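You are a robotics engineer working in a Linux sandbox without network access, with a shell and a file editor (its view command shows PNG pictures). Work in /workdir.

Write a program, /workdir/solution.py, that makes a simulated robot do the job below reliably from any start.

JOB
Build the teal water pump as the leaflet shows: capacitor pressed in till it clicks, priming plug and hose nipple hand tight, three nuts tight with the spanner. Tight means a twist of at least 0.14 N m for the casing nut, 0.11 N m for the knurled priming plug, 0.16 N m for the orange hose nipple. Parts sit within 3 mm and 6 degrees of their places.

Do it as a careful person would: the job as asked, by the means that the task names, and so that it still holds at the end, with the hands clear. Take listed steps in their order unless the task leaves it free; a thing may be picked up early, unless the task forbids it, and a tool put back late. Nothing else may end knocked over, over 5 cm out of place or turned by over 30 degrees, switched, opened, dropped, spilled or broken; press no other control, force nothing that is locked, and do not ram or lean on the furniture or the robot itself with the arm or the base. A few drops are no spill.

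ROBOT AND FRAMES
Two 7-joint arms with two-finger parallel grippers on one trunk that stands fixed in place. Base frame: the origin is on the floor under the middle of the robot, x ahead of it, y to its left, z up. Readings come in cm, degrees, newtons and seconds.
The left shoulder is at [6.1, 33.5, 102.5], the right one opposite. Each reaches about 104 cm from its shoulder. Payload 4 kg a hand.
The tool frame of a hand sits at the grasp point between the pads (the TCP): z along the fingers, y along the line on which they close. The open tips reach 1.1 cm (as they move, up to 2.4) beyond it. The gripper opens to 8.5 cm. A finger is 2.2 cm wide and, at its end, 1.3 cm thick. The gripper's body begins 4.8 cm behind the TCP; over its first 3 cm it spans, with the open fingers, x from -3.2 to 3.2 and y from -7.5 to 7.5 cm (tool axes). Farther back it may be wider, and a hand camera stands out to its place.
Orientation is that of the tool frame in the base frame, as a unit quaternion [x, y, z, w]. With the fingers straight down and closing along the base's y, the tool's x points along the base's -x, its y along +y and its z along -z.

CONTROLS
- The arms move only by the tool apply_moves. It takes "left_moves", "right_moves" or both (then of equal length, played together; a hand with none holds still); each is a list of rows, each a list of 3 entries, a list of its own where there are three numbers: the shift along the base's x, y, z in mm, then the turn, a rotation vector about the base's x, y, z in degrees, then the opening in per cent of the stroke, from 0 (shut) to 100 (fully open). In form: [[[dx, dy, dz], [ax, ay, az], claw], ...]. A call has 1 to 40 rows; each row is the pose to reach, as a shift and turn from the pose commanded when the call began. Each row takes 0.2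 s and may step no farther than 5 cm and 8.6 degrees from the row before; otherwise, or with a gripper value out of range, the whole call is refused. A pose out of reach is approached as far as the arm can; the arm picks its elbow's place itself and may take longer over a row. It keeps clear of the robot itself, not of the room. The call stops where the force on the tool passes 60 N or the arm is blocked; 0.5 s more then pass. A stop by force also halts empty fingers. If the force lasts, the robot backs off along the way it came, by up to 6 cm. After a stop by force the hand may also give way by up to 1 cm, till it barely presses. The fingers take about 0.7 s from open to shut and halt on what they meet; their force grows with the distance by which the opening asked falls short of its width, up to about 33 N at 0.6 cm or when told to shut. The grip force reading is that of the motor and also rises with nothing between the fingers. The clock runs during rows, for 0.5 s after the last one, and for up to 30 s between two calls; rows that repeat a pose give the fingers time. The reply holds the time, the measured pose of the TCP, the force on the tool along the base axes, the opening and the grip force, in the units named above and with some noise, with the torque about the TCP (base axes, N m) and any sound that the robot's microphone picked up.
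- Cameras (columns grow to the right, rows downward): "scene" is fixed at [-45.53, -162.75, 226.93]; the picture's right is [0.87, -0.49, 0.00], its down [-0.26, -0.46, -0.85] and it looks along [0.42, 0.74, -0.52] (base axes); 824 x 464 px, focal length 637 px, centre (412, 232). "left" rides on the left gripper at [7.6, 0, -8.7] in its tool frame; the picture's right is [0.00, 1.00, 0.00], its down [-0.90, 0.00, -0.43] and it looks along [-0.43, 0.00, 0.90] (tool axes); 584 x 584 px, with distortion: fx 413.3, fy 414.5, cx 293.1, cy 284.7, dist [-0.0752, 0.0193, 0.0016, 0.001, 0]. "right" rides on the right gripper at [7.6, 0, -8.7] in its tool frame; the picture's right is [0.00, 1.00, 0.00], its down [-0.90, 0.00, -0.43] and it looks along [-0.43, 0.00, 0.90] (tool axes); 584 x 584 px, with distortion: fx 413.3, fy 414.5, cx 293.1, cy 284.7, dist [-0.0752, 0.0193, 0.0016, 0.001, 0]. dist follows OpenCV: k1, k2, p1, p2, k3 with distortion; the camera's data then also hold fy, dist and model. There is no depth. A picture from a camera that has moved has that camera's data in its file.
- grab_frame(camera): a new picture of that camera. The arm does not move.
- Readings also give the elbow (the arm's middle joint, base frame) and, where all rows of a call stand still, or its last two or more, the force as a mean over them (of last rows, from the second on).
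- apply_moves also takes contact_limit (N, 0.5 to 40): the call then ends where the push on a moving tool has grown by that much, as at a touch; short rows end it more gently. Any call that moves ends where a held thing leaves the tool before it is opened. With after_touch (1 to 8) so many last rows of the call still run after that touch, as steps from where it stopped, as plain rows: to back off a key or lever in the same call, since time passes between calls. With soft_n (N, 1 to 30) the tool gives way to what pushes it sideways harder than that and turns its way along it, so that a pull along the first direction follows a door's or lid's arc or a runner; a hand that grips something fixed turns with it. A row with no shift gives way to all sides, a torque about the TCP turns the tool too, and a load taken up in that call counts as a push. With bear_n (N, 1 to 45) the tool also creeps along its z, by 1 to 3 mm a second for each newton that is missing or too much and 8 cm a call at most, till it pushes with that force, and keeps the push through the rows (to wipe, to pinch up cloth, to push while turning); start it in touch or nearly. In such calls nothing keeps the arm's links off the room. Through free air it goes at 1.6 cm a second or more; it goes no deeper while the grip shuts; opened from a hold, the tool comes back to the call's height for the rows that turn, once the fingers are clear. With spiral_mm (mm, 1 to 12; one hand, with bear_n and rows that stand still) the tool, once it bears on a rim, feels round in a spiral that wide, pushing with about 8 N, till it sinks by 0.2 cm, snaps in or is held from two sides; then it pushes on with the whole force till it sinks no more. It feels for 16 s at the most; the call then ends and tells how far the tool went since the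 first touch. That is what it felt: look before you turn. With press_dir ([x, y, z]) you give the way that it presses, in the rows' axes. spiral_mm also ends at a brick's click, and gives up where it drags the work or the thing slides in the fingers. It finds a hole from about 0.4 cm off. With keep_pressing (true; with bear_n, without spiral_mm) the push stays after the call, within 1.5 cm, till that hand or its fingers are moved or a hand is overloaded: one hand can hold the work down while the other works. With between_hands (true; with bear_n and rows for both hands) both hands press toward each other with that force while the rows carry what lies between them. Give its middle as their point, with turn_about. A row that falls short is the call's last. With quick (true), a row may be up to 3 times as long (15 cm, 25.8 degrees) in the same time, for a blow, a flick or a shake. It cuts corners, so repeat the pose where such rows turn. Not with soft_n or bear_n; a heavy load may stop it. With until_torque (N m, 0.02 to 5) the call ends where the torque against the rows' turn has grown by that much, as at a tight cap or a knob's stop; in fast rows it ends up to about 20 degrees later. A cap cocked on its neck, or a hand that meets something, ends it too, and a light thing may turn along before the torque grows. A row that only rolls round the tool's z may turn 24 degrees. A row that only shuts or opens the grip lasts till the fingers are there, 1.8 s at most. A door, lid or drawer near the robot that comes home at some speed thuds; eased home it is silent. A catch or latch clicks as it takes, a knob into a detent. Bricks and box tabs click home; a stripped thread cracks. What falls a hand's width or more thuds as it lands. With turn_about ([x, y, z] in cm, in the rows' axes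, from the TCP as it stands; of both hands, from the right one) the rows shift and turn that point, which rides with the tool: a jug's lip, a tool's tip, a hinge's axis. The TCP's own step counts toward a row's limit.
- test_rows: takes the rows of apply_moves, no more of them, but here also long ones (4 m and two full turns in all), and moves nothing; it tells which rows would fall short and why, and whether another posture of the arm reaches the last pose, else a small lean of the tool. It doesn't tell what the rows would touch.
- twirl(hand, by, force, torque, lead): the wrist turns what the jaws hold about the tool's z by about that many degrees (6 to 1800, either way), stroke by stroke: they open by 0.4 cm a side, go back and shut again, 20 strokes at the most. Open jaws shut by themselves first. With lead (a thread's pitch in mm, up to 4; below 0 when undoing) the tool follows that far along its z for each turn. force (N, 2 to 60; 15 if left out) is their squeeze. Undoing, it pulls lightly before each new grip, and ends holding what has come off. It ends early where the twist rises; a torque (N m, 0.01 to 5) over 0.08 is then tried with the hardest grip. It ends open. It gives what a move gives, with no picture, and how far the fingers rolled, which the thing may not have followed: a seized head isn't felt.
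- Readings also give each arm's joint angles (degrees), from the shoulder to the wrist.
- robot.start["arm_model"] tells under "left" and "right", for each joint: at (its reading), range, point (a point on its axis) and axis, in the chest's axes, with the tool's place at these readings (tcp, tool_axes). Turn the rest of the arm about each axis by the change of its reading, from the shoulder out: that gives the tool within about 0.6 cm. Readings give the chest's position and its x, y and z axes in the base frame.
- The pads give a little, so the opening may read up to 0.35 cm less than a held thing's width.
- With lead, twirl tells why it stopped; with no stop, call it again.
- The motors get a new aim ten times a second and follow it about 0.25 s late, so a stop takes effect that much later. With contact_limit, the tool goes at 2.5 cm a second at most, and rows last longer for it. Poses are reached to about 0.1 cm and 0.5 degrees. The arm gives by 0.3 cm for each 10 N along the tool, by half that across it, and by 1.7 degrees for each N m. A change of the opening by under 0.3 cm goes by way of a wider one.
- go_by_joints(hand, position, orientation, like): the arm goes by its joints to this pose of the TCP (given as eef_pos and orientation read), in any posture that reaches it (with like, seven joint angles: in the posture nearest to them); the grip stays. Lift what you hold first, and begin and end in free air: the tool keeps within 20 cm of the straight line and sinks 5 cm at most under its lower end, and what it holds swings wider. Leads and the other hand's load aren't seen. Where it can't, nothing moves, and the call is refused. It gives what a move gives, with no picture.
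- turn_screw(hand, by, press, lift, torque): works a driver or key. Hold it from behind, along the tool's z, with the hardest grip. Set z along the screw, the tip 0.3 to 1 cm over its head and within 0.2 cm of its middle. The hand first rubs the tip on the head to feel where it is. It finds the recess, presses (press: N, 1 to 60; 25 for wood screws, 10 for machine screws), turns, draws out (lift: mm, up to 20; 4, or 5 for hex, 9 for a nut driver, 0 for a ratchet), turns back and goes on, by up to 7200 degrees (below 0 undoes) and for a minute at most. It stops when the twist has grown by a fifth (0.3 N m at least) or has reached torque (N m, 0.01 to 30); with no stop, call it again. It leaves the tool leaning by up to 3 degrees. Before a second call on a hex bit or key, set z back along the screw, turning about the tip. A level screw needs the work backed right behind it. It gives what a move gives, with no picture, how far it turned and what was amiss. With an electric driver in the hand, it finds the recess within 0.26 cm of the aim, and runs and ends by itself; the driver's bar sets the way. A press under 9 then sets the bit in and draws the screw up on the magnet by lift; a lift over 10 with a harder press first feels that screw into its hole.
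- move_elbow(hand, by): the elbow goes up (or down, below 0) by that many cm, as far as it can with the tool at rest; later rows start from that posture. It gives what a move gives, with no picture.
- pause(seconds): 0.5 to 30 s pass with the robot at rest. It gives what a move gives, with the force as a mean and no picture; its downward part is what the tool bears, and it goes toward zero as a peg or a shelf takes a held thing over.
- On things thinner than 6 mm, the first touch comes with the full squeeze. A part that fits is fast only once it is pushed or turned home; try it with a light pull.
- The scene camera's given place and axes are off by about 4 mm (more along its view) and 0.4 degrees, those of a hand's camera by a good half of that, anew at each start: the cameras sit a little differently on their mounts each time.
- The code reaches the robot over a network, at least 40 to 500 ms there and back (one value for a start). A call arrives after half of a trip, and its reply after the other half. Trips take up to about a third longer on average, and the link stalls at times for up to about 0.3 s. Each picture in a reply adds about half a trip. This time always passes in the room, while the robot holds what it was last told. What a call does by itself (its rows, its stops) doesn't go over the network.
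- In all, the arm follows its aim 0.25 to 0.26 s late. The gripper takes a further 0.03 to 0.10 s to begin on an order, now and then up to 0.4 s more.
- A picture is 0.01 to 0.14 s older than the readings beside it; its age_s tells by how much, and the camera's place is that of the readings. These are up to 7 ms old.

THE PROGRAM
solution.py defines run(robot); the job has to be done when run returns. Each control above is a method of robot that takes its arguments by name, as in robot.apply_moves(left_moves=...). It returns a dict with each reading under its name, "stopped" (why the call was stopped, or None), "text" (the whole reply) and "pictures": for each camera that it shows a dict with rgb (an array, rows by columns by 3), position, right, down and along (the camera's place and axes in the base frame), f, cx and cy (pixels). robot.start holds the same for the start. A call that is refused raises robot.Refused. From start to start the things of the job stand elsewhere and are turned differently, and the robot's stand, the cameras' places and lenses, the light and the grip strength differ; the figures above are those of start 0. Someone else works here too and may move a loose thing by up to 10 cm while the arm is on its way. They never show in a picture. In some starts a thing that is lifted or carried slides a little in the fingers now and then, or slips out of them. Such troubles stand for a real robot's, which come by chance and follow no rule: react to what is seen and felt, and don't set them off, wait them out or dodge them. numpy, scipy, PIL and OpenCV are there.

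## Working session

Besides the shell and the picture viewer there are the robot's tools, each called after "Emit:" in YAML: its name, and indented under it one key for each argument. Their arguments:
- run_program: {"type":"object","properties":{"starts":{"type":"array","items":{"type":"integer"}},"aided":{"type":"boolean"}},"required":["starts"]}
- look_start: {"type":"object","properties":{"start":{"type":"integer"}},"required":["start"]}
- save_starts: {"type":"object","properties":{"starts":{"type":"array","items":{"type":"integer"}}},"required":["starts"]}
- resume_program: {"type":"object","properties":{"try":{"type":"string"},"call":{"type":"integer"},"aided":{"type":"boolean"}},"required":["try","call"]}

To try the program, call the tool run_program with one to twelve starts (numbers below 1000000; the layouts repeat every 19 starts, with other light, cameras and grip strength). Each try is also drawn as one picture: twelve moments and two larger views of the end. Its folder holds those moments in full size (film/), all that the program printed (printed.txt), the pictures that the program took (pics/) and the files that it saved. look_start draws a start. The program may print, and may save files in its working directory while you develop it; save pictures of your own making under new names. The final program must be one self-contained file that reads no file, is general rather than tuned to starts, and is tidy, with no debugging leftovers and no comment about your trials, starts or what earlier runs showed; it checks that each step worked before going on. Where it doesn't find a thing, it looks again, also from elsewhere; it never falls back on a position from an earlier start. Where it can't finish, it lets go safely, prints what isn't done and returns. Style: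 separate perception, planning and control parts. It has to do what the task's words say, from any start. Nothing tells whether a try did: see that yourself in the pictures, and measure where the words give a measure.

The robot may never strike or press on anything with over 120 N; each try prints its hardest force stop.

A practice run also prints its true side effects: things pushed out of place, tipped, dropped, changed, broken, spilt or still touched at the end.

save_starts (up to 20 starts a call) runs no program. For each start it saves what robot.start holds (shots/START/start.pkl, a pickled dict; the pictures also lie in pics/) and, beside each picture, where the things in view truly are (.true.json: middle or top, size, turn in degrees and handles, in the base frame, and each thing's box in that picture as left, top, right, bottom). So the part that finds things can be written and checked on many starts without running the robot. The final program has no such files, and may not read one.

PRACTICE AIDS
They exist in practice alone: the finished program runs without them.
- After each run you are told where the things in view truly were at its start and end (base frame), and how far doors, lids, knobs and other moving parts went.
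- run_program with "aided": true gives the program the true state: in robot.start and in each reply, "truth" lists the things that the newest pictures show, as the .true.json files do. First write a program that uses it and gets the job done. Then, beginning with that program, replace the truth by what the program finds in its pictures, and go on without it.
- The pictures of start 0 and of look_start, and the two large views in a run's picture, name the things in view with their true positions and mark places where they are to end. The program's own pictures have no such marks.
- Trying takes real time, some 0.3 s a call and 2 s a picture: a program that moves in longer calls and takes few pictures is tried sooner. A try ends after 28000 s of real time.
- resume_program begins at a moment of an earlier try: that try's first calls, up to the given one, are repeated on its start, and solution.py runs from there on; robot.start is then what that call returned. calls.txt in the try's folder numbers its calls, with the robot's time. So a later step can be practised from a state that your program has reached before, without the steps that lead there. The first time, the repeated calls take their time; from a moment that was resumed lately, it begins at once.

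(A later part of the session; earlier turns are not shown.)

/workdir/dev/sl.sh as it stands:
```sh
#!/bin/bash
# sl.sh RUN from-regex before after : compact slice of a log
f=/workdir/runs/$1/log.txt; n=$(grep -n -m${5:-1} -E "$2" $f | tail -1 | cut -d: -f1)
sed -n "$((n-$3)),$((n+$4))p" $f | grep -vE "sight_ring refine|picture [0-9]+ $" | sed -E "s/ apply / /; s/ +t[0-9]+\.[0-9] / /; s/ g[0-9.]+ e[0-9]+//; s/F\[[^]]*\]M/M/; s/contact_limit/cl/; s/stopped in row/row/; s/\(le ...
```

Emit:
run_program:
  starts: [36,37,38,39,40,41,42,43,44,45,46,47]
  aided: true

```text
start 36: the program ran to its end; ended at 990 s after 525 calls; force stops 0; side effects: none; picture: runs/033_start36/film.png
truly, at the start (base frame, cm): teal pump housing middle [73.9, 30.8, 81.4], turned -89.0 degrees; pump rotor middle [85.6, 45.0, 82.3], turned -96.0 degrees; pump bearing middle [57.8, 46.6, 75.5], turned -94.0 degrees; end shield middle [73.9, 46.5, 75.3], turned -95.0 degrees; red gasket middle [58.4, 55.8, 76.1], turned -94.0 degrees; shaft seal middle [57.4, 40.6, 75.7], turned -94.0 degrees; brass impeller middle [56.9, 33.6, 75.7], turned -94.0 degrees; teal pump casing middle [81.8, 7.3, 77.1], turned -73.0 degrees; pump capacitor middle [69.2, 5.8, 78.7], turned -83.0 degrees; casing nut middle [61.5, 17.2, 75.5], turned -90.0 degrees; casing nut middle [61.5, 12.7, 75.5], turned -90.0 degrees; knurled priming plug middle [67.6, 19.4, 76.1], turned -83.0 degrees; orange hose nipple middle [68.3, 13.0, 77.2], turned -83.0 degrees; pump parts board middle [57.7, 45.8, 75.0], turned -94.0 degrees; left rim clip middle [56.8, -63.0, 74.8], turned to 110.0 degrees (shut 0.0, open 110.0); spanner middle [54.7, 19.3, 75.8], turned -75.0 degrees
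truly, at the end (base frame, cm): teal pump housing middle [69.2, 41.5, 81.4], turned -158.0 degrees; pump rotor middle [69.7, 40.2, 83.7], turned -162.0 degrees; end shield middle [70.1, 39.3, 86.1], turned -157.0 degrees; red gasket middle [69.7, 40.2, 86.5], turned -162.0 degrees; brass impeller middle [69.7, 40.2, 89.5], turned -156.0 degrees; teal pump casing middle [68.4, 25.3, 77.1], turned -163.0 degrees; pump capacitor middle [66.8, 47.2, 81.3], turned -152.0 degrees; orange hose nipple middle [67.5, 11.7, 77.2], turned -87.0 degrees; spanner middle [54.7, 19.3, 75.8], turned -75.0 degrees; spanner rest middle [54.7, 19.3, 74.8], turned -75.0 degrees; pump parts board middle [57.7, 45.8, 75.0], turned -94.0 degrees; nut holder middle [61.5, 12.7, 74.7], turned -90.0 degrees; fittings holder middle [67.6, 10.8, 74.9], turned -87.0 degrees; black test lead middle [62.4, -29.2, 74.2]; red test lead middle [62.4, -21.2, 74.2]
truly, parts that move: left rim clip turns from 0 (shut) to 110 (open) degrees: 110 at the start, 110 to 110 on the way, 110 at the end
VARIANT B
fitting the casing: it slipped out of the fingers
fitting the casing: the hand met something on its way
fitting the casing: the fingers met something at the cup
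fitting the casing: the fingers met something at the cup
fitting the casing: the fingers met something at the cup
fitting the casing: the fingers met something at the cup
fitting the casing: the fingers met something at the cup
fitting the casing: the fingers met something at the cup
fitting the casing: the fingers met something at the cup
fitting the casing: the fingers met something at the cup
fitting the casing: the fingers met something at the cup
fitting the casing: the fingers met something at the cup
fitting the casing: the fingers met something at the cup
fitting the casing: the fingers met something at the cup
Stopped (fitting the casing). Not done: fitting the casing; running down nut 1; running down nut 2; running down nut 3; turning the nuts finger tight; tightening nut 1; tightening nut 2; tightening nut 3; going over the nuts again; putting the spanner back; screwing in the priming plug; screwing in the hose nipple
rss 419 real 1713 calls 525 t 989.9 cpu 99

start 37: the program ran to its end; ended at 993 s after 476 calls; force stops 0; side effects: pm gasket on the floor; picture: runs/033_start37/film.png
truly, at the start (base frame, cm): teal pump housing middle [73.0, 31.3, 81.4], turned -91.0 degrees; pump rotor middle [85.8, 45.1, 82.3], turned -95.0 degrees; pump bearing middle [55.5, 45.3, 75.5], turned -90.0 degrees; end shield middle [70.6, 45.6, 75.3], turned -93.0 degrees; red gasket middle [55.5, 54.5, 76.1], turned -90.0 degrees; shaft seal middle [55.5, 39.3, 75.7], turned -90.0 degrees; brass impeller middle [55.4, 32.3, 75.7], turned -90.0 degrees; teal pump casing middle [81.5, 8.8, 77.1], turned -80.0 degrees; pump capacitor middle [68.2, 2.2, 78.7], turned -86.0 degrees; casing nut middle [61.9, 20.2, 75.5], turned -92.0 degrees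; casing nut middle [61.7, 15.7, 75.5], turned -92.0 degrees; casing nut middle [61.5, 11.2, 75.5], turned -92.0 degrees; knurled priming plug middle [67.3, 15.8, 76.1], turned -86.0 degrees; orange hose nipple middle [67.8, 9.5, 77.2], turned -86.0 degrees; spanner middle [55.1, 15.3, 75.8], turned -96.0 degrees; pump parts board middle [55.5, 44.5, 75.0], turned -90.0 degrees
truly, at the end (base frame, cm): teal pump housing middle [72.2, 30.8, 81.4], turned -89.0 degrees; red gasket middle [47.4, 54.8, 0.1], turned 152.0 degrees; brass impeller middle [55.4, 32.3, 75.7], turned -90.0 degrees; teal pump casing middle [81.5, 8.8, 77.1], turned -80.0 degrees; pump capacitor middle [66.1, 30.7, 81.3], turned -86.0 degrees; casing nut middle [61.9, 20.2, 75.5], turned -92.0 degrees; casing nut middle [61.7, 15.7, 75.5], turned -92.0 degrees; casing nut middle [61.5, 11.2, 75.5], turned -92.0 degrees; knurled priming plug middle [67.3, 15.9, 76.1], turned -86.0 degrees; orange hose nipple middle [67.8, 9.5, 77.2], turned -86.0 degrees; spanner middle [55.1, 15.3, 75.8], turned -96.0 degrees; spanner rest middle [55.1, 15.3, 74.8], turned -96.0 degrees; pump parts board middle [55.5, 44.5, 75.0], turned -90.0 degrees; nut holder middle [61.7, 15.7, 74.7], turned -92.0 degrees; fittings holder middle [67.8, 8.7, 74.9], turned -86.0 degrees; black test lead middle [62.4, -29.2, 74.2]
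VARIANT B
fitting the gasket: it slipped out of the fingers
fitting the gasket: the gasket is not to be found
fitting the gasket: it lies out of the arm's reach
fitting the gasket: it lies out of the arm's reach
fitting the gasket: it lies out of the arm's reach
fitting the gasket: it lies out of the arm's reach
fitting the gasket: it lies out of the arm's reach
fitting the gasket: it lies out of the arm's reach
fitting the gasket: it lies out of the arm's reach
fitting the gasket: it lies out of the arm's reach
fitting the gasket: it lies out of the arm's reach
fitting the gasket: it lies out of the arm's reach
fitting the gasket: it lies out of the arm's reach
fitting the gasket: it lies out of the arm's reach
Stopped (fitting the gasket). Not done: fitting the gasket; fitting the shaft seal; fitting the impeller; fitting the casing; running down nut 1; running down nut 2; running down nut 3; turning the nuts finger tight; tightening nut 1; tightening nut 2; tightening nut 3; going over the nuts again; putting the spanner back; screwing in the priming plug; screwing in the hose nipple
rss 402 real 1598 calls 476 t 992.6 cpu 198

start 38: the program ran to its end; ended at 2330 s after 1022 calls; force stops 0; side effects: none; picture: runs/033_start38/film.png
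truly, at the start (base frame, cm): teal pump housing middle [74.6, 29.9, 81.4], turned -90.0 degrees; pump rotor middle [80.2, 56.5, 82.3], turned -95.0 degrees; pump bearing middle [57.4, 43.0, 75.5], turned -96.0 degrees; end shield middle [74.0, 43.7, 75.3], turned -87.0 degrees; red gasket middle [58.3, 52.1, 76.1], turned -96.0 degrees; shaft seal middle [56.8, 37.0, 75.7], turned -96.0 degrees; brass impeller middle [56.1, 30.0, 75.7], turned -96.0 degrees; teal pump casing middle [80.5, 14.8, 77.1], turned -101.0 degrees; pump capacitor middle [68.5, 6.2, 78.7], turned -90.0 degrees; casing nut middle [60.9, 19.8, 75.5], turned -82.0 degrees; casing nut middle [61.5, 15.3, 75.5], turned -82.0 degrees; casing nut middle [62.1, 10.8, 75.5], turned -82.0 degrees; knurled priming plug middle [68.5, 19.9, 76.1], turned -90.0 degrees; orange hose nipple middle [68.5, 13.5, 77.2], turned -90.0 degrees; pump parts board middle [57.3, 42.2, 75.0], turned -96.0 degrees; spanner middle [55.3, 9.4, 75.8], turned -92.0 degrees
truly, at the end (base frame, cm): teal pump housing middle [69.7, 37.0, 81.4], turned -156.0 degrees; pump rotor middle [70.3, 35.7, 83.7], turned -159.0 degrees; brass impeller middle [70.3, 35.7, 89.5], turned -156.0 degrees; teal pump casing middle [70.0, 34.4, 89.7], turned -156.0 degrees; pump capacitor middle [67.2, 42.6, 81.3], turned -156.0 degrees; casing nut middle [64.7, 36.3, 87.9], turned -164.0 degrees; casing nut middle [72.5, 30.5, 87.9], turned 150.0 degrees; casing nut middle [73.6, 40.2, 87.9], turned -96.0 degrees; knurled priming plug middle [67.0, 31.1, 91.9], turned -92.0 degrees; orange hose nipple middle [70.3, 35.7, 94.2], turned -86.0 degrees; pump parts board middle [57.3, 42.2, 75.0], turned -96.0 degrees; nut holder middle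 [61.5, 15.3, 74.7], turned -82.0 degrees; spanner middle [55.2, 9.5, 75.8], turned -93.0 degrees; spanner rest middle [55.4, 9.4, 74.8], turned -92.0 degrees; fittings holder middle [68.5, 12.7, 74.9], turned -90.0 degrees; black test lead middle [62.4, -29.2, 74.2]
VARIANT A
fitting the end shield: it was not where it had been
going over the nuts again: the spanner has shifted in the fingers
The pump is built.
rss 427 real 5227 calls 1022 t 2329.8 cpu 148

start 39: the program ran to its end; ended at 2128 s after 860 calls; force stops 0; side effects: none; picture: runs/033_start39/film.png
truly, at the start (base frame, cm): teal pump housing middle [76.6, 29.7, 81.4], turned -90.0 degrees; pump rotor middle [72.4, 55.5, 82.3], turned -82.0 degrees; pump bearing middle [56.2, 42.8, 75.5], turned -87.0 degrees; end shield middle [71.0, 43.2, 75.3], turned -92.0 degrees; red gasket middle [55.8, 52.0, 76.1], turned -87.0 degrees; shaft seal middle [56.5, 36.8, 75.7], turned -87.0 degrees; brass impeller middle [56.8, 29.8, 75.7], turned -87.0 degrees; teal pump casing middle [83.2, 14.4, 77.1], turned -94.0 degrees; pump capacitor middle [71.5, 3.0, 78.7], turned -89.0 degrees; casing nut middle [62.6, 19.6, 75.5], turned -93.0 degrees; casing nut middle [62.4, 15.1, 75.5], turned -93.0 degrees; casing nut middle [62.1, 10.6, 75.5], turned -93.0 degrees; knurled priming plug middle [71.2, 16.7, 76.1], turned -89.0 degrees; orange hose nipple middle [71.3, 10.3, 77.2], turned -89.0 degrees; spanner middle [53.1, 8.3, 75.8], turned -80.0 degrees; spanner rest middle [53.1, 8.3, 74.8], turned -80.0 degrees
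truly, at the end (base frame, cm): teal pump housing middle [69.6, 37.1, 81.4], turned -164.0 degrees; pump rotor middle [70.0, 35.7, 83.7], turned -159.0 degrees; brass impeller middle [70.0, 35.7, 89.5], turned -164.0 degrees; teal pump casing middle [69.6, 34.5, 89.7], turned -164.0 degrees; pump capacitor middle [68.0, 43.1, 81.3], turned -163.0 degrees; casing nut middle [64.6, 37.1, 87.9], turned -130.0 degrees; casing nut middle [71.5, 30.3, 87.9], turned 165.0 degrees; casing nut middle [73.9, 39.7, 87.9], turned -74.0 degrees; knurled priming plug middle [66.2, 31.7, 91.9], turned -96.0 degrees; orange hose nipple middle [70.0, 35.7, 94.2], turned -93.0 degrees; pump parts board middle [56.2, 42.0, 75.0], turned -87.0 degrees; nut holder middle [62.4, 15.1, 74.7], turned -93.0 degrees; spanner middle [53.0, 8.2, 75.8], turned -81.0 degrees; spanner rest middle [53.1, 8.3, 74.8], turned -80.0 degrees; fittings holder middle [71.3, 9.3, 74.9], turned -88.0 degrees; rotor rest middle [72.3, 55.4, 75.3], turned -82.0 degrees
VARIANT B
The pump is built.
rss 412 real 4824 calls 860 t 2128.2 cpu 129

start 40: the program ran to its end; ended at 2225 s after 1013 calls; force stops 0; side effects: none; picture: runs/033_start40/film.png
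truly, at the start (base frame, cm): teal pump housing middle [75.3, 30.2, 81.4], turned -87.0 degrees; pump rotor middle [84.1, 44.6, 82.3], turned -123.0 degrees; pump bearing middle [57.0, 45.9, 75.5], turned -89.0 degrees; end shield middle [70.7, 44.9, 75.3], turned -95.0 degrees; red gasket middle [56.9, 55.1, 76.1], turned -89.0 degrees; shaft seal middle [57.1, 39.9, 75.7], turned -89.0 degrees; brass impeller middle [57.2, 32.9, 75.7], turned -89.0 degrees; teal pump casing middle [80.8, 11.6, 77.1], turned -70.0 degrees; pump capacitor middle [67.7, 3.4, 78.7], turned -90.0 degrees; orange hose nipple middle [67.8, 10.7, 77.2], turned -90.0 degrees; pump parts board middle [57.0, 45.1, 75.0], turned -89.0 degrees; left rim clip middle [56.8, -63.0, 74.8], turned to 110.0 degrees (shut 0.0, open 110.0); front guard middle [62.0, -72.0, 76.8], turned -90.0 degrees; black test lead middle [62.4, -29.2, 74.2]; black plug middle [75.5, -31.2, 74.6], turned -90.0 degrees; red test lead middle [62.4, -21.2, 74.2]
truly, at the end (base frame, cm): teal pump housing middle [69.7, 36.5, 81.4], turned -155.0 degrees; pump rotor middle [70.3, 35.1, 83.7], turned -160.0 degrees; end shield middle [70.7, 34.3, 86.1], turned -155.0 degrees; brass impeller middle [70.3, 35.2, 89.5], turned -152.0 degrees; teal pump casing middle [70.1, 33.9, 89.6], turned -155.0 degrees; pump capacitor middle [67.1, 42.0, 81.3], turned -156.0 degrees; casing nut middle [72.7, 30.1, 87.9], turned 99.0 degrees; casing nut middle [64.7, 35.6, 87.9], turned 163.0 degrees; casing nut middle [73.5, 39.7, 87.9], turned -137.0 degrees; knurled priming plug middle [67.2, 30.6, 91.9], turned -89.0 degrees; orange hose nipple middle [70.4, 35.2, 94.2], turned -86.0 degrees; spanner middle [54.6, 13.6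, 75.8], turned -74.0 degrees; pump parts board middle [57.0, 45.1, 75.0], turned -89.0 degrees; spanner rest middle [54.6, 13.6, 74.8], turned -75.0 degrees; nut holder middle [61.5, 10.9, 74.7], turned -90.0 degrees; fittings holder middle [67.7, 9.8, 74.9], turned -90.0 degrees
truly, parts that move: left rim clip turns from 0 (shut) to 110 (open) degrees: 110 at the start, 110 to 110 on the way, 110 at the end
VARIANT B
The pump is built.
rss 418 real 5390 calls 1013 t 2224.7 cpu 125

start 41: the program ran to its end; ended at 3047 s after 1439 calls; force stops 0; side effects: pm plug is still touched; picture: runs/033_start41/film.png
truly, at the start (base frame, cm): teal pump housing middle [77.5, 31.2, 81.4], turned -91.0 degrees; pump rotor middle [73.8, 56.0, 82.3], turned -83.0 degrees; pump bearing middle [57.4, 41.5, 75.5], turned -93.0 degrees; end shield middle [71.8, 44.7, 75.3], turned -90.0 degrees; red gasket middle [57.9, 50.7, 76.1], turned -93.0 degrees; shaft seal middle [57.1, 35.5, 75.7], turned -93.0 degrees; brass impeller middle [56.7, 28.6, 75.7], turned -93.0 degrees; teal pump casing middle [81.0, 8.3, 77.1], turned -77.0 degrees; pump capacitor middle [69.0, 2.6, 78.7], turned -86.0 degrees; casing nut middle [60.8, 13.8, 75.5], turned -90.0 degrees; casing nut middle [60.8, 9.3, 75.5], turned -90.0 degrees; casing nut middle [60.8, 4.8, 75.5], turned -90.0 degrees; knurled priming plug middle [68.1, 16.2, 76.1], turned -86.0 degrees; orange hose nipple middle [68.5, 9.8, 77.2], turned -86.0 degrees; pump parts board middle [57.4, 40.7, 75.0], turned -93.0 degrees; spanner middle [52.4, 12.4, 75.8], turned -95.0 degrees
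truly, at the end (base frame, cm): teal pump housing middle [69.6, 37.4, 81.4], turned -154.0 degrees; pump rotor middle [70.3, 36.1, 83.7], turned -146.0 degrees; end shield middle [69.3, 36.2, 86.1], turned 86.0 degrees; brass impeller middle [70.2, 36.1, 89.5], turned -149.0 degrees; teal pump casing middle [70.1, 34.9, 89.6], turned -154.0 degrees; pump capacitor middle [66.9, 42.9, 81.3], turned -146.0 degrees; casing nut middle [72.8, 31.1, 87.9], turned 101.0 degrees; casing nut middle [64.7, 36.5, 87.9], turned 168.0 degrees; casing nut middle [73.4, 40.8, 87.9], turned -136.0 degrees; knurled priming plug middle [67.2, 31.5, 95.4], turned -80.0 degrees; orange hose nipple middle [68.5, 9.9, 77.2], turned -86.0 degrees; pump parts board middle [57.4, 40.7, 75.0], turned -93.0 degrees; fittings holder middle [68.5, 9.1, 74.9], turned -86.0 degrees; nut holder middle [60.8, 9.3, 74.7], turned -90.0 degrees; spanner middle [52.4, 12.3, 75.8], turned -96.0 degrees; spanner rest middle [52.4, 12.4, 74.8], turned -95.0 degrees
VARIANT A
fitting the end shield: it slipped out of the fingers
fitting the end shield: it slipped out of the fingers
fitting the end shield: it slipped out of the fingers
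going over the nuts again: the spanner has shifted in the fingers
rss 427 real 6303 calls 1439 t 3043.1 cpu 441

start 42: the program ran to its end; ended at 2041 s after 885 calls; force stops 0; side effects: none; picture: runs/033_start42/film.png
truly, at the start (base frame, cm): teal pump housing middle [81.0, 30.3, 81.4], turned -84.0 degrees; pump rotor middle [70.9, 56.6, 82.3], turned -71.0 degrees; pump bearing middle [58.6, 40.6, 75.5], turned -88.0 degrees; end shield middle [71.8, 44.7, 75.3], turned -90.0 degrees; red gasket middle [58.4, 49.8, 76.1], turned -88.0 degrees; shaft seal middle [58.8, 34.6, 75.7], turned -88.0 degrees; brass impeller middle [59.0, 27.6, 75.7], turned -88.0 degrees; teal pump casing middle [80.7, 7.4, 77.1], turned -77.0 degrees; pump capacitor middle [67.2, 7.0, 78.7], turned -93.0 degrees; casing nut middle [61.5, 17.2, 75.5], turned -90.0 degrees; casing nut middle [61.5, 12.7, 75.5], turned -90.0 degrees; casing nut middle [61.5, 8.2, 75.5], turned -90.0 degrees; knurled priming plug middle [67.8, 20.7, 76.1], turned -93.0 degrees; orange hose nipple middle [67.5, 14.3, 77.2], turned -93.0 degrees; pump parts board middle [58.6, 39.8, 75.0], turned -88.0 degrees; spanner middle [55.4, 8.9, 75.8], turned -95.0 degrees
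truly, at the end (base frame, cm): teal pump housing middle [69.3, 37.4, 81.4], turned -156.0 degrees; pump rotor middle [69.9, 36.0, 83.7], turned -147.0 degrees; brass impeller middle [69.9, 36.0, 89.5], turned -154.0 degrees; teal pump casing middle [69.7, 34.8, 89.7], turned -156.0 degrees; pump capacitor middle [66.8, 43.0, 81.3], turned -160.0 degrees; casing nut middle [64.4, 36.6, 87.9], turned -126.0 degrees; casing nut middle [72.2, 30.9, 87.9], turned 172.0 degrees; casing nut middle [73.2, 40.6, 87.9], turned -68.0 degrees; knurled priming plug middle [66.7, 31.5, 91.9], turned -91.0 degrees; orange hose nipple middle [70.0, 36.0, 94.2], turned -90.0 degrees; pump parts board middle [58.6, 39.8, 75.0], turned -88.0 degrees; nut holder middle [61.5, 12.7, 74.7], turned -90.0 degrees; spanner middle [55.5, 8.8, 75.8], turned -96.0 degrees; spanner rest middle [55.4, 8.9, 74.8], turned -95.0 degrees; fittings holder middle [67.5, 13.5, 74.9], turned -92.0 degrees; rotor rest middle [70.8, 56.6, 75.3], turned -71.0 degrees
VARIANT A
The pump is built.
rss 434 real 4722 calls 885 t 2040.9 cpu 124

start 43: the program ran to its end; ended at 2255 s after 833 calls; force stops 0; side effects: none; picture: runs/033_start43/film.png
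truly, at the start (base frame, cm): teal pump housing middle [75.6, 30.1, 81.4], turned -86.0 degrees; pump rotor middle [82.8, 52.4, 82.3], turned -98.0 degrees; pump bearing middle [58.5, 42.2, 75.5], turned -90.0 degrees; end shield middle [71.8, 44.7, 75.3], turned -90.0 degrees; red gasket middle [58.5, 51.4, 76.1], turned -90.0 degrees; shaft seal middle [58.5, 36.2, 75.7], turned -90.0 degrees; brass impeller middle [58.5, 29.2, 75.7], turned -90.0 degrees; teal pump casing middle [82.4, 14.0, 77.1], turned -81.0 degrees; pump capacitor middle [69.3, 4.0, 78.7], turned -83.0 degrees; casing nut middle [59.8, 14.7, 75.5], turned -85.0 degrees; casing nut middle [60.2, 10.2, 75.5], turned -85.0 degrees; casing nut middle [60.6, 5.7, 75.5], turned -85.0 degrees; orange hose nipple middle [68.5, 11.2, 77.2], turned -83.0 degrees; left rim clip middle [56.8, -63.0, 74.8], turned to 110.0 degrees (shut 0.0, open 110.0); front guard middle [62.0, -72.0, 76.8], turned -90.0 degrees; pump parts board middle [58.5, 41.4, 75.0], turned -90.0 degrees
truly, at the end (base frame, cm): teal pump housing middle [69.6, 36.9, 81.4], turned -155.0 degrees; pump rotor middle [70.2, 35.6, 83.7], turned -160.0 degrees; end shield middle [70.6, 34.8, 86.1], turned -155.0 degrees; brass impeller middle [70.2, 35.6, 89.5], turned -154.0 degrees; teal pump casing middle [70.0, 34.4, 89.7], turned -155.0 degrees; pump capacitor middle [67.0, 42.5, 81.3], turned -148.0 degrees; casing nut middle [73.4, 40.2, 87.9], turned -84.0 degrees; casing nut middle [72.6, 30.6, 87.9], turned 174.0 degrees; casing nut middle [64.6, 36.1, 87.9], turned -119.0 degrees; knurled priming plug middle [67.0, 31.0, 91.9], turned -81.0 degrees; orange hose nipple middle [70.2, 35.6, 94.2], turned -80.0 degrees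; spanner middle [52.3, 15.2, 75.8], turned -99.0 degrees; pump parts board middle [58.5, 41.4, 75.0], turned -90.0 degrees; spanner rest middle [52.3, 15.2, 74.8], turned -99.0 degrees; nut holder middle [60.2, 10.2, 74.7], turned -85.0 degrees; fittings holder middle [68.5, 10.4, 74.9], turned -83.0 degrees
truly, parts that move: left rim clip turns from 0 (shut) to 110 (open) degrees: 110 at the start, 110 to 110 on the way, 110 at the end
VARIANT A
The pump is built.
rss 417 real 5098 calls 833 t 2254.7 cpu 121

start 44: the program ran to its end; ended at 2586 s after 1107 calls; force stops 0; side effects: none; picture: runs/033_start44/film.png
truly, at the start (base frame, cm): teal pump housing middle [74.5, 31.2, 81.4], turned -88.0 degrees; pump rotor middle [83.6, 49.0, 82.3], turned -63.0 degrees; pump bearing middle [57.4, 44.7, 75.5], turned -89.0 degrees; end shield middle [71.8, 44.7, 75.3], turned -90.0 degrees; red gasket middle [57.1, 53.9, 76.1], turned -89.0 degrees; shaft seal middle [57.5, 38.7, 75.7], turned -89.0 degrees; brass impeller middle [57.7, 31.7, 75.7], turned -89.0 degrees; teal pump casing middle [80.7, 9.4, 77.1], turned -87.0 degrees; pump capacitor middle [68.9, 2.3, 78.7], turned -93.0 degrees; casing nut middle [62.4, 23.0, 75.5], turned -95.0 degrees; casing nut middle [62.0, 18.5, 75.5], turned -95.0 degrees; casing nut middle [61.6, 14.0, 75.5], turned -95.0 degrees; knurled priming plug middle [69.7, 15.9, 76.1], turned -93.0 degrees; orange hose nipple middle [69.3, 9.5, 77.2], turned -93.0 degrees; spanner middle [53.7, 17.2, 75.8], turned -92.0 degrees; pump parts board middle [57.4, 43.9, 75.0], turned -89.0 degrees
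truly, at the end (base frame, cm): teal pump housing middle [69.5, 36.9, 81.4], turned -155.0 degrees; pump rotor middle [70.1, 35.6, 83.7], turned -148.0 degrees; end shield middle [70.5, 34.7, 86.1], turned -155.0 degrees; brass impeller middle [70.1, 35.6, 89.5], turned -155.0 degrees; teal pump casing middle [69.9, 34.4, 89.6], turned -155.0 degrees; pump capacitor middle [66.9, 42.5, 81.3], turned -160.0 degrees; casing nut middle [64.5, 36.1, 87.9], turned 165.0 degrees; casing nut middle [73.3, 40.2, 87.9], turned -144.0 degrees; casing nut middle [72.4, 30.5, 87.9], turned 94.0 degrees; knurled priming plug middle [66.9, 31.1, 91.9], turned -91.0 degrees; orange hose nipple middle [70.2, 35.6, 94.2], turned -90.0 degrees; spanner middle [53.5, 17.2, 75.8], turned -93.0 degrees; spanner rest middle [53.7, 17.2, 74.8], turned -92.0 degrees; nut holder middle [62.0, 18.5, 74.7], turned -95.0 degrees; pump parts board middle [57.4, 43.9, 75.0], turned -89.0 degrees; fittings holder middle [69.2, 8.8, 74.9], turned -93.0 degrees
VARIANT B
fitting the end shield: it was not where it had been
going over the nuts again: the stud doesn't show through the ring
The pump is built.
rss 431 real 6045 calls 1107 t 2586.1 cpu 153

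start 45: the program ran to its end; ended at 4612 s after 1859 calls; force stops 0; side effects: pm nut on the floor; tb red a was pushed out of place; picture: runs/033_start45/film.png
truly, at the start (base frame, cm): teal pump housing middle [75.1, 30.7, 81.4], turned -94.0 degrees; pump rotor middle [84.8, 55.2, 82.3], turned -70.0 degrees; pump bearing middle [56.3, 43.4, 75.5], turned -88.0 degrees; end shield middle [70.5, 45.4, 75.3], turned -87.0 degrees; red gasket middle [56.0, 52.6, 76.1], turned -88.0 degrees; shaft seal middle [56.4, 37.4, 75.7], turned -88.0 degrees; brass impeller middle [56.6, 30.4, 75.7], turned -88.0 degrees; teal pump casing middle [81.2, 14.6, 77.1], turned -107.0 degrees; pump capacitor middle [69.4, 5.3, 78.7], turned -81.0 degrees; knurled priming plug middle [67.2, 18.8, 76.1], turned -81.0 degrees; orange hose nipple middle [68.3, 12.5, 77.2], turned -81.0 degrees; pump parts board middle [56.3, 42.6, 75.0], turned -88.0 degrees; left rim clip middle [56.8, -63.0, 74.8], turned to 110.0 degrees (shut 0.0, open 110.0); front guard middle [62.0, -72.0, 76.8], turned -90.0 degrees; black test lead middle [62.4, -29.2, 74.2]; black plug middle [75.5, -31.2, 74.6], turned -90.0 degrees
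truly, at the end (base frame, cm): teal pump housing middle [72.4, 31.4, 81.4], turned -155.0 degrees; end shield middle [73.4, 29.3, 86.1], turned -154.0 degrees; teal pump casing middle [72.7, 28.9, 89.7], turned -155.0 degrees; pump capacitor middle [69.7, 37.0, 81.3], turned -144.0 degrees; casing nut middle [55.9, 46.9, 0.6], turned 85.0 degrees; knurled priming plug middle [66.6, 11.4, 76.1], turned -82.0 degrees; orange hose nipple middle [67.4, 5.0, 77.2], turned -79.0 degrees; spanner middle [54.1, 11.3, 75.8], turned -81.0 degrees; red test lead middle [59.8, -6.8, 74.2]; spanner rest middle [54.1, 11.3, 74.8], turned -81.0 degrees; fittings holder middle [67.5, 4.3, 74.9], turned -82.0 degrees; nut holder middle [61.1, 12.6, 74.7], turned -86.0 degrees; red plug middle [68.9, -6.5, 74.6], turned -107.0 degrees; yellow test lead middle [62.4, -13.2, 74.2]; red plug middle [75.4, -7.2, 74.6], turned -87.0 degrees; yellow plug middle [75.5, -11.2, 74.6], turned -90.0 degrees
truly, parts that move: left rim clip turns from 0 (shut) to 110 (open) degrees: 110 at the start, 110 to 110 on the way, 110 at the end
VARIANT A
running down nut 2: it slipped out of the fingers
running down nut 2: the hand met something on its way
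running down nut 2: it lies out of the arm's reach
running down nut 2: the fingers met something
running down nut 2: it lies out of the arm's reach
running down nut 2: it lies out of the arm's reach
running down nut 2: the fingers did not close on it
running down nut 2: it lies out of the arm's reach
running down nut 2: the fingers did not close on it
running down nut 2: the fingers did not close on it
running down nut 2: the fingers did not close on it
running down nut 2: the fingers did not close on it
rss 412 real 6301 calls 1859 t 4610.2 cpu 744

start 46: the program ran to its end; ended at 1365 s after 559 calls; force stops 0; side effects: none; picture: runs/033_start46/film.png
truly, at the start (base frame, cm): teal pump housing middle [76.1, 30.5, 81.4], turned -95.0 degrees; pump rotor middle [85.3, 50.4, 82.3], turned -107.0 degrees; pump bearing middle [55.5, 40.8, 75.5], turned -94.0 degrees; end shield middle [71.3, 48.5, 75.3], turned -113.0 degrees; red gasket middle [56.2, 49.9, 76.1], turned -94.0 degrees; shaft seal middle [55.1, 34.8, 75.7], turned -94.0 degrees; brass impeller middle [54.6, 27.8, 75.7], turned -94.0 degrees; teal pump casing middle [80.7, 10.1, 77.1], turned -82.0 degrees; pump capacitor middle [69.7, 4.1, 78.7], turned -83.0 degrees; casing nut middle [62.0, 18.8, 75.5], turned -91.0 degrees; casing nut middle [61.9, 14.3, 75.5], turned -91.0 degrees; casing nut middle [61.9, 9.8, 75.5], turned -91.0 degrees; knurled priming plug middle [68.1, 17.7, 76.1], turned -83.0 degrees; orange hose nipple middle [68.9, 11.4, 77.2], turned -83.0 degrees; pump parts board middle [55.5, 40.0, 75.0], turned -94.0 degrees; spanner middle [56.3, 4.7, 75.8], turned -92.0 degrees
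truly, at the end (base frame, cm): teal pump housing middle [72.2, 30.3, 81.4], turned -92.0 degrees; pump rotor middle [85.3, 50.4, 82.3], turned -107.0 degrees; pump bearing middle [55.5, 40.8, 75.5], turned -94.0 degrees; end shield middle [71.3, 48.5, 75.3], turned -113.0 degrees; red gasket middle [56.2, 49.9, 76.1], turned -94.0 degrees; shaft seal middle [55.1, 34.8, 75.7], turned -94.0 degrees; brass impeller middle [54.5, 27.8, 75.7], turned -93.0 degrees; teal pump casing middle [80.7, 10.1, 77.1], turned -82.0 degrees; pump capacitor middle [63.0, 24.6, 75.5], turned 113.0 degrees; casing nut middle [62.0, 18.8, 75.5], turned -91.0 degrees; casing nut middle [61.9, 14.3, 75.5], turned -91.0 degrees; knurled priming plug middle [68.1, 17.7, 76.1], turned -83.0 degrees; orange hose nipple middle [68.9, 11.4, 77.2], turned -83.0 degrees; pump parts board middle [55.5, 40.0, 75.0], turned -94.0 degrees; nut holder middle [61.9, 14.2, 74.7], turned -91.0 degrees; spanner middle [56.3, 4.7, 75.8], turned -92.0 degrees
VARIANT B
fitting the capacitor: it is not seen in its place
fitting the capacitor: the fingers did not close on it
fitting the capacitor: the fingers did not close on it
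fitting the capacitor: the fingers did not close on it
fitting the capacitor: it stops short of its seat
fitting the capacitor: it is not seen in its place
fitting the capacitor: the fingers did not close on it
fitting the capacitor: the fingers did not close on it
fitting the capacitor: the fingers did not close on it
fitting the capacitor: the fingers did not close on it
fitting the capacitor: the fingers met something
fitting the capacitor: it stops short of its seat
fitting the capacitor: the fingers did not close on it
fitting the capacitor: the fingers did not close on it
Stopped (fitting the capacitor). Not done: fitting the capacitor; fitting the rotor; fitting the bearing; fitting the end shield; fitting the gasket; fitting the shaft seal; fitting the impeller; fitting the casing; running down nut 1; running down nut 2; running down nut 3; turning the nuts finger tight; tightening nut 1; tightening nut 2; tightening nut 3; going over the nuts again; putting the spanner back; screwing in the priming plug; screwing in the hose nipple
rss 310 real 1868 calls 559 t 1364.4 cpu 224

start 47: the program ran to its end; ended at 2184 s after 978 calls; force stops 0; side effects: none; picture: runs/033_start47/film.png
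truly, at the start (base frame, cm): teal pump housing middle [73.0, 30.4, 81.4], turned -87.0 degrees; pump rotor middle [83.0, 51.7, 82.3], turned -93.0 degrees; pump bearing middle [55.6, 42.2, 75.5], turned -94.0 degrees; end shield middle [71.8, 44.7, 75.3], turned -90.0 degrees; red gasket middle [56.2, 51.4, 76.1], turned -94.0 degrees; shaft seal middle [55.3, 36.2, 75.7], turned -94.0 degrees; brass impeller middle [54.9, 29.2, 75.7], turned -94.0 degrees; teal pump casing middle [80.3, 13.1, 77.1], turned -101.0 degrees; pump capacitor middle [68.8, 6.0, 78.7], turned -83.0 degrees; casing nut middle [61.3, 17.1, 75.5], turned -89.0 degrees; casing nut middle [61.4, 12.6, 75.5], turned -89.0 degrees; casing nut middle [61.5, 8.1, 75.5], turned -89.0 degrees; knurled priming plug middle [67.2, 19.6, 76.1], turned -83.0 degrees; orange hose nipple middle [67.9, 13.3, 77.2], turned -83.0 degrees; spanner middle [54.0, 9.1, 75.8], turned -102.0 degrees; pump parts board middle [55.6, 41.4, 75.0], turned -94.0 degrees
truly, at the end (base frame, cm): teal pump housing middle [69.4, 36.9, 81.4], turned -157.0 degrees; pump rotor middle [69.9, 35.6, 83.7], turned -160.0 degrees; brass impeller middle [69.9, 35.6, 89.5], turned -155.0 degrees; teal pump casing middle [69.6, 34.4, 89.7], turned -157.0 degrees; pump capacitor middle [66.9, 42.6, 81.3], turned -150.0 degrees; casing nut middle [73.3, 40.1, 87.9], turned -68.0 degrees; casing nut middle [72.2, 30.5, 87.9], turned 171.0 degrees; casing nut middle [64.4, 36.3, 87.9], turned -125.0 degrees; knurled priming plug middle [66.5, 31.2, 91.9], turned -82.0 degrees; orange hose nipple middle [69.9, 35.6, 94.2], turned -76.0 degrees; pump parts board middle [55.6, 41.4, 75.0], turned -94.0 degrees; nut holder middle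 [61.4, 12.6, 74.7], turned -89.0 degrees; spanner middle [54.1, 9.1, 75.8], turned -102.0 degrees; spanner rest middle [54.0, 9.1, 74.8], turned -102.0 degrees; fittings holder middle [68.0, 12.5, 74.9], turned -83.0 degrees; black test lead middle [62.4, -29.2, 74.2]
VARIANT B
going over the nuts again: the spanner has shifted in the fingers
The pump is built.
rss 423 real 5172 calls 978 t 2183.9 cpu 135
```

```bash
cd /workdir; W=210 dev/sl.sh 033_start46 "PRINT fitting the capacitor: it is not seen" 32 3; W=210 dev/sl.sh 033_start37 "PRINT fitting the gasket: it slipped" 14 3
```

```text
#49 [4] [0.0,0.0,0.0] r0.0 c54 -> [69.24,4.09,81.53] y-0.2 l25.0 M[0.03,0.13,-0.09] T[0.02,-0.01,0.03] w4.54 
#50 [2] [0.0,0.0,0.0] r0.0 c0 -> [69.24,4.1,81.53] y-0.1 l25.0 M[-0.15,0.01,0.1] T[0.0,-0.01,0.01] w2.94 
#51 [3] [0.0,0.0,30.0] r0.0 c0 -> [69.24,4.19,84.53] y-0.2 l25.0 F[0.5,-0.5,0.5] T[0.04,0.01,-0.01] w2.94 
#53 picture 11 T capacitor [69.7,4.2,81.7] y-83.0 t0
    check_hold in_hand capacitor (69.72,4.20,78.88) y-0.1 l0.2 change p[-0.06 -0.02  0.03] r[-0.1  0.2 -0.1] s0.68
#54 [4] [-0.7,0.8,116.8] r0.2 c0 -> [69.23,4.24,96.14] y-0.2 l25.0 F[-0.6,-0.2,-1.2] T[0.01,-0.01,-0.05] w2.88 
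#55 go_by -> [59.02,30.04,97.01] y0.2 l25.0 F[-0.9,0.3,0.2] T[-0.02,0.05,-0.03] w2.88 
#57 picture 12 T capacitor [59.5,30.1,91.9] y-78.0 t3
    sight_pump refine (73.68,30.04,74.01) y0.2 l0.0 d[ 0.01 -0.01  0.  ] dy-0.0 s0.67
    check_hold in_hand capacitor (59.39,30.00,89.23) y0.1 l3.5 change p[-0.15 -0.02 -2.04] r[-0.2  3.3 -0.1] s0.62
#58 [3] [62.1,-0.3,5.1] r3.3 c0 -> [65.23,29.94,97.38] y-0.2 l28.6 F[-0.8,0.9,-1.1] T[0.03,0.0,-0.01] w2.88 
#60 picture 13 T capacitor [65.9,30.0,92.4] y-78.0 t1
    check_hold in_hand capacitor (66.03,30.01,89.70) y0.2 l0.3 change p[-0.01  0.05 -0.02] r[0.2 0.  0.1] s0.71
#61 [6] [0.0,-0.2,-82.3] r0.2 c0 -> [65.19,30.02,89.28] y-0.1 l28.6 F[0.8,0.6,-0.7] T[-0.01,0.0,-0.03] w2.88 
#62 [4] [0.0,0.0,-7.5] r0.0 c0 -> [65.26,30.09,88.53] y-0.1 l28.6 M[-0.08,0.02,-0.56] T[-0.01,0.02,0.0] w2.88 
#63 [4] [-0.2,-0.7,-0.0] r0.4 c0 -> [65.21,29.91,88.54] y-0.3 l28.4 M[0.15,-0.26,-0.28] T[-0.03,0.03,0.03] w2.88 
#64 [4] [0.1,0.4,-0.1] r0.3 c0 -> [65.2,29.91,88.53] y-0.3 l28.4 M[0.04,0.18,-0.5] T[-0.01,-0.02,-0.02] w2.88 
#65 [4] [0.1,0.4,-0.0] r0.3 c0 -> [65.23,29.95,88.51] y-0.1 l28.6 M[0.11,-0.08,-0.55] T[-0.01,0.05,0.02] w2.88  f6.78 f6.78
#66 [9] [-0.0,-0.0,-17.8] r0.0 c0 {'cl': 6} -> [65.21,29.97,86.78] y-0.0 l28.5 F[-0.3,-2.2,0.1] T[-0.11,0.03,0.0] w2.88  f5.05
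#67 [17] [-0.0,-0.0,-13.5] r0.0 c0 {'cl': 5} -> [65.23,30.01,86.32] y0.2 l28.6 F[-0.2,1.0,-0.1] T[-0.17,0.02,0.01] w2.88 heard: snap | row 9 : the force on the tool changed by as much as was asked; CMD=LINE,as  f4.59
#68 [2] [0.0,0.0,0.0] r0.0 c42 -> [65.2,30.01,86.39] y-0.1 l28.8 M[-0.13,0.05,-0.18] T[0.0,0.0,0.03] w3.55 
#69 [8] [0.0,0.0,40.0] r0.0 c42 {'cl': 8} -> [65.1,30.01,90.33] y-0.1 l28.8 F[-0.6,-0.2,-0.2] T[-0.01,-0.03,-0.01] w3.55 
#70 [1] [-1.2,0.3,27.9] r0.3 c42 -> [65.03,29.89,93.16] y-0.1 l28.8 F[-0.6,1.1,0.6] T[-0.05,0.03,0.0] w3.55 
#71 go_by -> [70.6,30.04,94.86] y0.4 l25.5 F[-0.9,-0.1,0.0] T[0.02,0.0,0.02] w3.55 
#72 [2] [0.0,0.0,0.0] r0.0 c100 -> [70.57,30.04,94.87] y0.4 l25.5 M[-0.19,0.34,0.21] T[-0.03,-0.01,0.0] w8.52 
#74 picture 14 T capacitor [66.0,30.0,81.3] y-78.0 t0
    overview refine (73.66,30.05,74.01) y0.1 l0.0 d[-0.01  0.    0.  ] dy-0.0 s0.54
    seen_in refine (65.65,29.84,77.95) y0.1 l2.8 d[-0.38 -0.19 -0.36] dy-0.0 s0.84
PRINT fitting the capacitor: it is not seen in its place
#75 go_by -> [70.57,30.04,94.87] y0.4 l25.5 F[-0.6,0.1,-0.1] T[0.03,0.02,0.01] w8.52 
#76 [2] [0.0,0.0,0.0] r0.0 c100 -> [70.57,30.04,94.87] y0.4 l25.5 M[0.24,0.13,-0.07] T[0.0,-0.04,-0.01] w8.52 

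    fetch choose_grasp (np.float64(-90.0), 0.0)
#168 [2] [0.0,0.0,0.0] r0.0 c20 -> [70.63,30.88,96.33] y0.6 l25.4 M[-0.15,0.09,0.12] T[-0.02,-0.01,-0.02] w1.66 
#169 go_by -> [51.49,54.54,94.59] y-89.8 l0.3 F[-0.1,-0.1,0.1] T[0.01,0.02,-0.01] w1.66 
#170 [25] [0.0,0.0,-123.5] r0.0 c20 {'cl': 12} -> [51.55,54.51,82.21] y-89.8 l0.3 F[-0.6,0.8,-0.5] T[-0.01,-0.01,0.01] w1.66 
    spot detect gasket (55.52,54.45,76.08) y0.0 l0.0 s0.81
#173 [6] [-0.4,-0.9,-27.0] r0.0 c20 {'cl': 6} -> [51.48,54.49,79.48] y-89.8 l0.3 F[0.0,0.7,1.1] T[0.0,-0.01,0.01] w1.66 
#174 [6] [0.0,0.0,-14.5] r0.0 c20 {'cl': 5} -> [51.51,54.44,78.05] y-89.8 l0.3 F[1.0,-0.3,0.0] T[0.01,-0.03,0.0] w1.66 
#175 [4] [0.0,0.0,0.0] r0.0 c20 -> [51.53,54.43,78.09] y-89.8 l0.3 M[0.09,-0.07,-0.11] T[-0.01,0.03,-0.01] w1.66 
#176 [2] [0.0,0.0,0.0] r0.0 c0 -> [51.53,54.43,78.08] y-89.8 l0.3 M[-0.23,0.02,-0.01] T[-0.02,0.0,-0.01] w0.95 
#177 [3] [0.0,0.0,30.0] r0.0 c0 -> [51.5,54.38,81.13] y-90.0 l0.3 F[-0.5,-0.6,-0.4] T[0.01,-0.06,0.05] w0.95 
#179 picture 31 T gasket [55.5,54.4,79.1] y-91.0 t0
    check_hold in_hand gasket (55.54,54.43,79.10) y0.0 l0.2 change p[ 0.06  0.03 -0.04] r[0.2 0.1 0. ] s0.80
#180 [5] [-0.3,-0.7,135.0] r0.3 c0 -> [51.45,54.36,94.56] y-89.8 l0.3 F[0.1,-1.1,-0.2] T[0.01,0.04,-0.05] w0.0 heard: thud
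PRINT fitting the gasket: it slipped out of the fingers
#181 [2] [0.0,0.0,0.0] r0.0 c100 -> [51.45,54.37,94.57] y-89.8 l0.3 M[0.14,0.27,-0.1] T[0.01,-0.02,-0.01] w8.54 heard: thud,thud
#182 go_by -> [51.82,46.15,94.6] y-0.1 l25.3 F[0.6,0.0,0.2] T[-0.03,-0.01,0.0] w8.54 
#183 [22] [0.0,0.0,-106.3] r0.0 c100 {'cl': 12} -> [51.75,46.13,83.9] y-0.1 l25.2 F[1.0,0.3,0.5] T[0.0,-0.03,0.0] w8.54 
```

```bash
cd /workdir; W=210 dev/sl.sh 033_start36 "PRINT fitting the casing: it slipped" 10 400 | grep -v "go_by.*w8.5\|c100\|picture [0-9]* $" | head -50
```

```text
#311 [6] [2.0,-0.9,-27.0] r0.1 c60 {'cl': 6} -> [80.14,7.51,83.68] y29.8 l21.8 F[0.4,-0.2,0.2] T[0.0,-0.02,-0.03] w5.16 
#312 [10] [0.0,0.0,-24.5] r0.0 c60 {'cl': 5} -> [80.15,7.4,81.21] y29.8 l21.8 F[-0.1,-0.1,-0.1] T[0.02,0.0,-0.01] w5.16 
#313 [4] [0.0,0.0,0.0] r0.0 c60 -> [80.16,7.39,81.23] y29.8 l21.8 M[0.0,0.0,0.11] T[0.0,0.0,0.0] w5.16 
#314 [4] [-0.4,0.0,-0.4] r0.4 c60 -> [80.06,7.38,81.18] y30.2 l22.2 M[0.1,0.24,0.09] T[0.01,0.05,-0.02] w5.16 
#315 [2] [0.0,0.0,0.0] r0.0 c0 -> [80.05,7.4,81.2] y30.4 l22.2 M[-0.39,0.34,0.12] T[-0.14,-0.01,0.01] w3.48 
#316 [3] [0.0,0.0,30.0] r0.0 c0 -> [79.6,7.51,82.36] y29.8 l21.4 F[-0.2,0.6,-6.4] T[0.01,0.06,0.01] w3.48 
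#318 picture 53 T casing [81.2,7.5,78.1] y-73.0 t2; plug [75.5,-19.2,74.6] y-90.0 t90; lead [62.4,-13.2,74.2] yNone tNone
    check_hold in_hand casing (80.01,7.91,75.06) y16.7 l1.7 change p[-0.02  0.   -0.01] r[ 0.1  0.1 -0.3] s0.61
#319 [6] [-35.9,17.9,167.6] r0.1 c0 -> [76.15,9.52,82.29] y27.6 l18.7 F[-0.7,1.6,-9.2] T[0.0,-0.07,0.0] w3.48 row 5 : the arm was blocked; CMD=MEAS
#320 go_by -> [69.64,34.48,94.16] y-28.0 l21.5 F[0.3,1.6,-0.6] T[-0.13,-0.07,-0.04] w0.0 stopped : the held thing left the tool; CMD=MEAS
PRINT fitting the casing: it slipped out of the fingers
#321 [8] [0.0,0.0,40.0] r0.0 c0 {'cl': 8} -> [69.69,34.25,98.11] y-28.1 l21.4 F[0.8,-0.6,-0.9] T[0.03,-0.05,-0.03] w0.0 
#322 go_by -> [67.56,37.12,98.63] y-32.2 l25.4 F[0.1,0.9,-0.2] T[0.0,0.02,-0.01] w0.0 
#323 [5] [0.0,0.0,-22.2] r0.0 c0 {'cl': 12} -> [67.53,37.06,96.36] y-32.1 l25.6 F[0.0,-0.1,0.7] T[-0.03,-0.02,-0.01] w0.0 
#326 picture 54 T housing [67.5,40.9,81.4] y-132.0 t0; rotor [68.6,39.9,83.7] y-136.0 t0; shield [69.3,39.3,86.1] y-131.0 t0; gasket [68.6,39.9,86.5] y-136.0 t0; impeller [68.5,39.9,89.5] y-130.0 t0; casing [68
    overview refine (70.60,38.29,74.05) y-65.5 l0.0 d[0.4  2.83 0.  ] dy-1.0 s0.03
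    overview refine (70.01,36.11,74.05) y-64.3 l0.0 d[-0.2   0.64  0.  ] dy0.3 s0.04
    find_pump detect pump (68.64,39.90,74.05) y-41.4 l0.0 s0.54 | (61.57,35.64,74.05) y-4.0 l0.0 s0.06
    find_pump refine (68.64,39.90,74.05) y-41.4 l0.0 d[-0. -0.  0.] dy0.0 s0.54
#335 picture 56 T holder [67.6,10.8,74.9] y-87.0 t0
    overview refine (68.64,39.90,74.05) y-41.9 l0.0 d[-0.01  0.    0.  ] dy-0.5 s0.22
    overview refine (68.63,39.89,74.05) y-41.6 l0.0 d[-0.01 -0.01  0.  ] dy-0.1 s0.53
    seen_in refine (68.59,39.67,86.14) y-24.1 l2.2 d[-0.04 -0.22 -0.48] dy1.5 s0.17
#340 [2] [0.0,0.0,0.0] r0.0 c64 -> [59.39,46.07,86.67] y-26.8 l28.0 M[-0.03,-0.18,-0.17] T[0.02,0.0,-0.03] w5.55 
    sight_pump refine (68.59,39.88,74.05) y-41.9 l0.0 d[-0.04 -0.    0.  ] dy-0.3 s0.56
#343 [14] [29.3,-8.3,-61.8] r0.3 c64 {'cl': 10} -> [62.34,45.19,80.44] y-26.8 l28.0 F[0.0,-0.8,-0.9] T[0.01,0.0,-0.02] w5.55 
#344 [2] [0.0,0.0,0.0] r0.0 c0 -> [62.35,45.28,80.47] y-26.9 l27.9 M[0.63,1.19,0.29] T[-0.09,0.1,-0.24] w3.62 
#345 [13] [49.4,30.4,0.0] r34.0 c0 -> [66.53,47.72,80.44] y-56.6 l27.6 F[-0.5,0.6,1.6] T[-0.02,0.06,0.01] w3.62 the left forearm leant on something,up to 40 N | row 12 : the arm was blocked; CMD=MEAS
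#346 [2] [0.0,0.0,0.0] r0.0 c64 -> [66.47,47.69,80.34] y-56.6 l27.6 M[-0.09,-0.11,0.62] T[-0.01,0.02,0.02] w5.53 the left forearm leant on something,up to 5 N
#347 [7] [-0.6,-34.7,181.1] r0.2 c64 -> [66.36,44.35,98.52] y-56.7 l27.5 F[0.7,-0.5,-0.6] T[0.03,-0.01,-0.02] w5.53 the left forearm leant on something,up to 12 N
#348 go_by -> [66.33,42.38,99.93] y-19.4 l18.2 F[0.3,-0.2,0.2] T[-0.02,0.01,-0.02] w5.53 
#349 go_by -> [66.32,40.33,101.31] y-0.2 l25.7 F[0.4,-0.3,0.1] T[-0.01,-0.02,-0.03] w5.53 
#351 picture 58 T housing [69.1,41.5,81.4] y-158.0 t0; rotor [69.7,40.2,83.7] y-162.0 t0; shield [70.1,39.3,86.1] y-157.0 t0; gasket [69.7,40.2,86.5] y-162.0 t0; impeller [69.7,40.2,89.5] y-156.0 t0; capacitor 
    find_pump detect pump (69.73,40.22,74.05) y52.3 l0.0 s0.55 | (61.25,36.83,74.05) y37.4 l0.0 s0.06
    find_pump refine (69.73,40.22,74.05) y-67.7 l0.0 d[-0.  0.  0.] dy0.0 s0.55
#352 go_by -> [65.42,42.43,99.9] y-19.6 l17.4 F[-0.1,0.8,-0.3] T[-0.01,-0.02,-0.01] w5.53 
#353 go_by -> [64.43,44.71,98.46] y-52.9 l27.9 F[0.8,-0.5,-0.5] T[-0.01,-0.02,0.01] w5.53 
#354 [24] [0.0,0.0,-118.7] r0.0 c64 {'cl': 12} -> [64.46,44.74,87.54] y-52.7 l28.2 F[-1.4,0.9,-0.8] T[0.06,0.02,0.0] w5.53 row 24 : the force on the tool changed by as much as was asked; CMD=LINE,as far along a
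PRINT fitting the casing: the hand met something on its way
#355 [8] [0.0,0.0,40.0] r0.0 c64 {'cl': 8} -> [64.44,44.77,91.59] y-52.7 l28.1 F[0.1,-0.8,-0.3] T[-0.03,-0.02,-0.02] w5.53 
#356 [3] [-0.2,-0.1,70.1] r0.2 c64 -> [64.43,44.76,98.49] y-52.7 l28.1 F[0.5,0.0,-0.6] T[-0.02,-0.01,0.01] w5.53 
#357 go_by -> [67.14,41.99,98.48] y-33.8 l25.6 F[-0.3,-0.2,-0.5] T[0.05,0.01,0.01] w5.53 
#358 [5] [0.0,0.0,-22.2] r0.0 c64 {'cl': 12} -> [67.11,42.0,96.45] y-33.9 l25.6 F[0.3,0.2,-0.4] T[0.01,-0.03,0.02] w5.53 
    overview refine (69.71,40.16,74.05) y-68.0 l0.0 d[-0.01 -0.06  0.  ] dy-0.3 s0.24
    overview refine (69.72,40.15,74.05) y-67.7 l0.0 d[-0.01 -0.06  0.  ] dy-0.0 s0.57
    seen_in refine (69.69,40.05,85.93) y-67.1 l1.9 d[-0.03 -0.11 -0.7 ] dy0.6 s0.23
#365 [2] [0.0,0.0,0.0] r0.0 c64 -> [64.37,44.7,86.75] y-52.5 l28.1 M[0.11,-0.28,-0.09] T[0.03,0.01,-0.01] w5.52 
    sight_pump refine (69.67,40.16,74.05) y-67.9 l0.0 d[-0.04  0.01  0.  ] dy-0.2 s0.45
#368 [15] [19.8,30.1,-61.8] r0.2 c64 {'cl': 10} -> [64.91,45.16,86.37] y-53.1 l28.5 F[-0.9,-0.1,2.0] T[0.06,-0.06,0.0] w5.55 row 4 : the force on the tool changed by as much as was asked; CMD=LINE,as far along 
```

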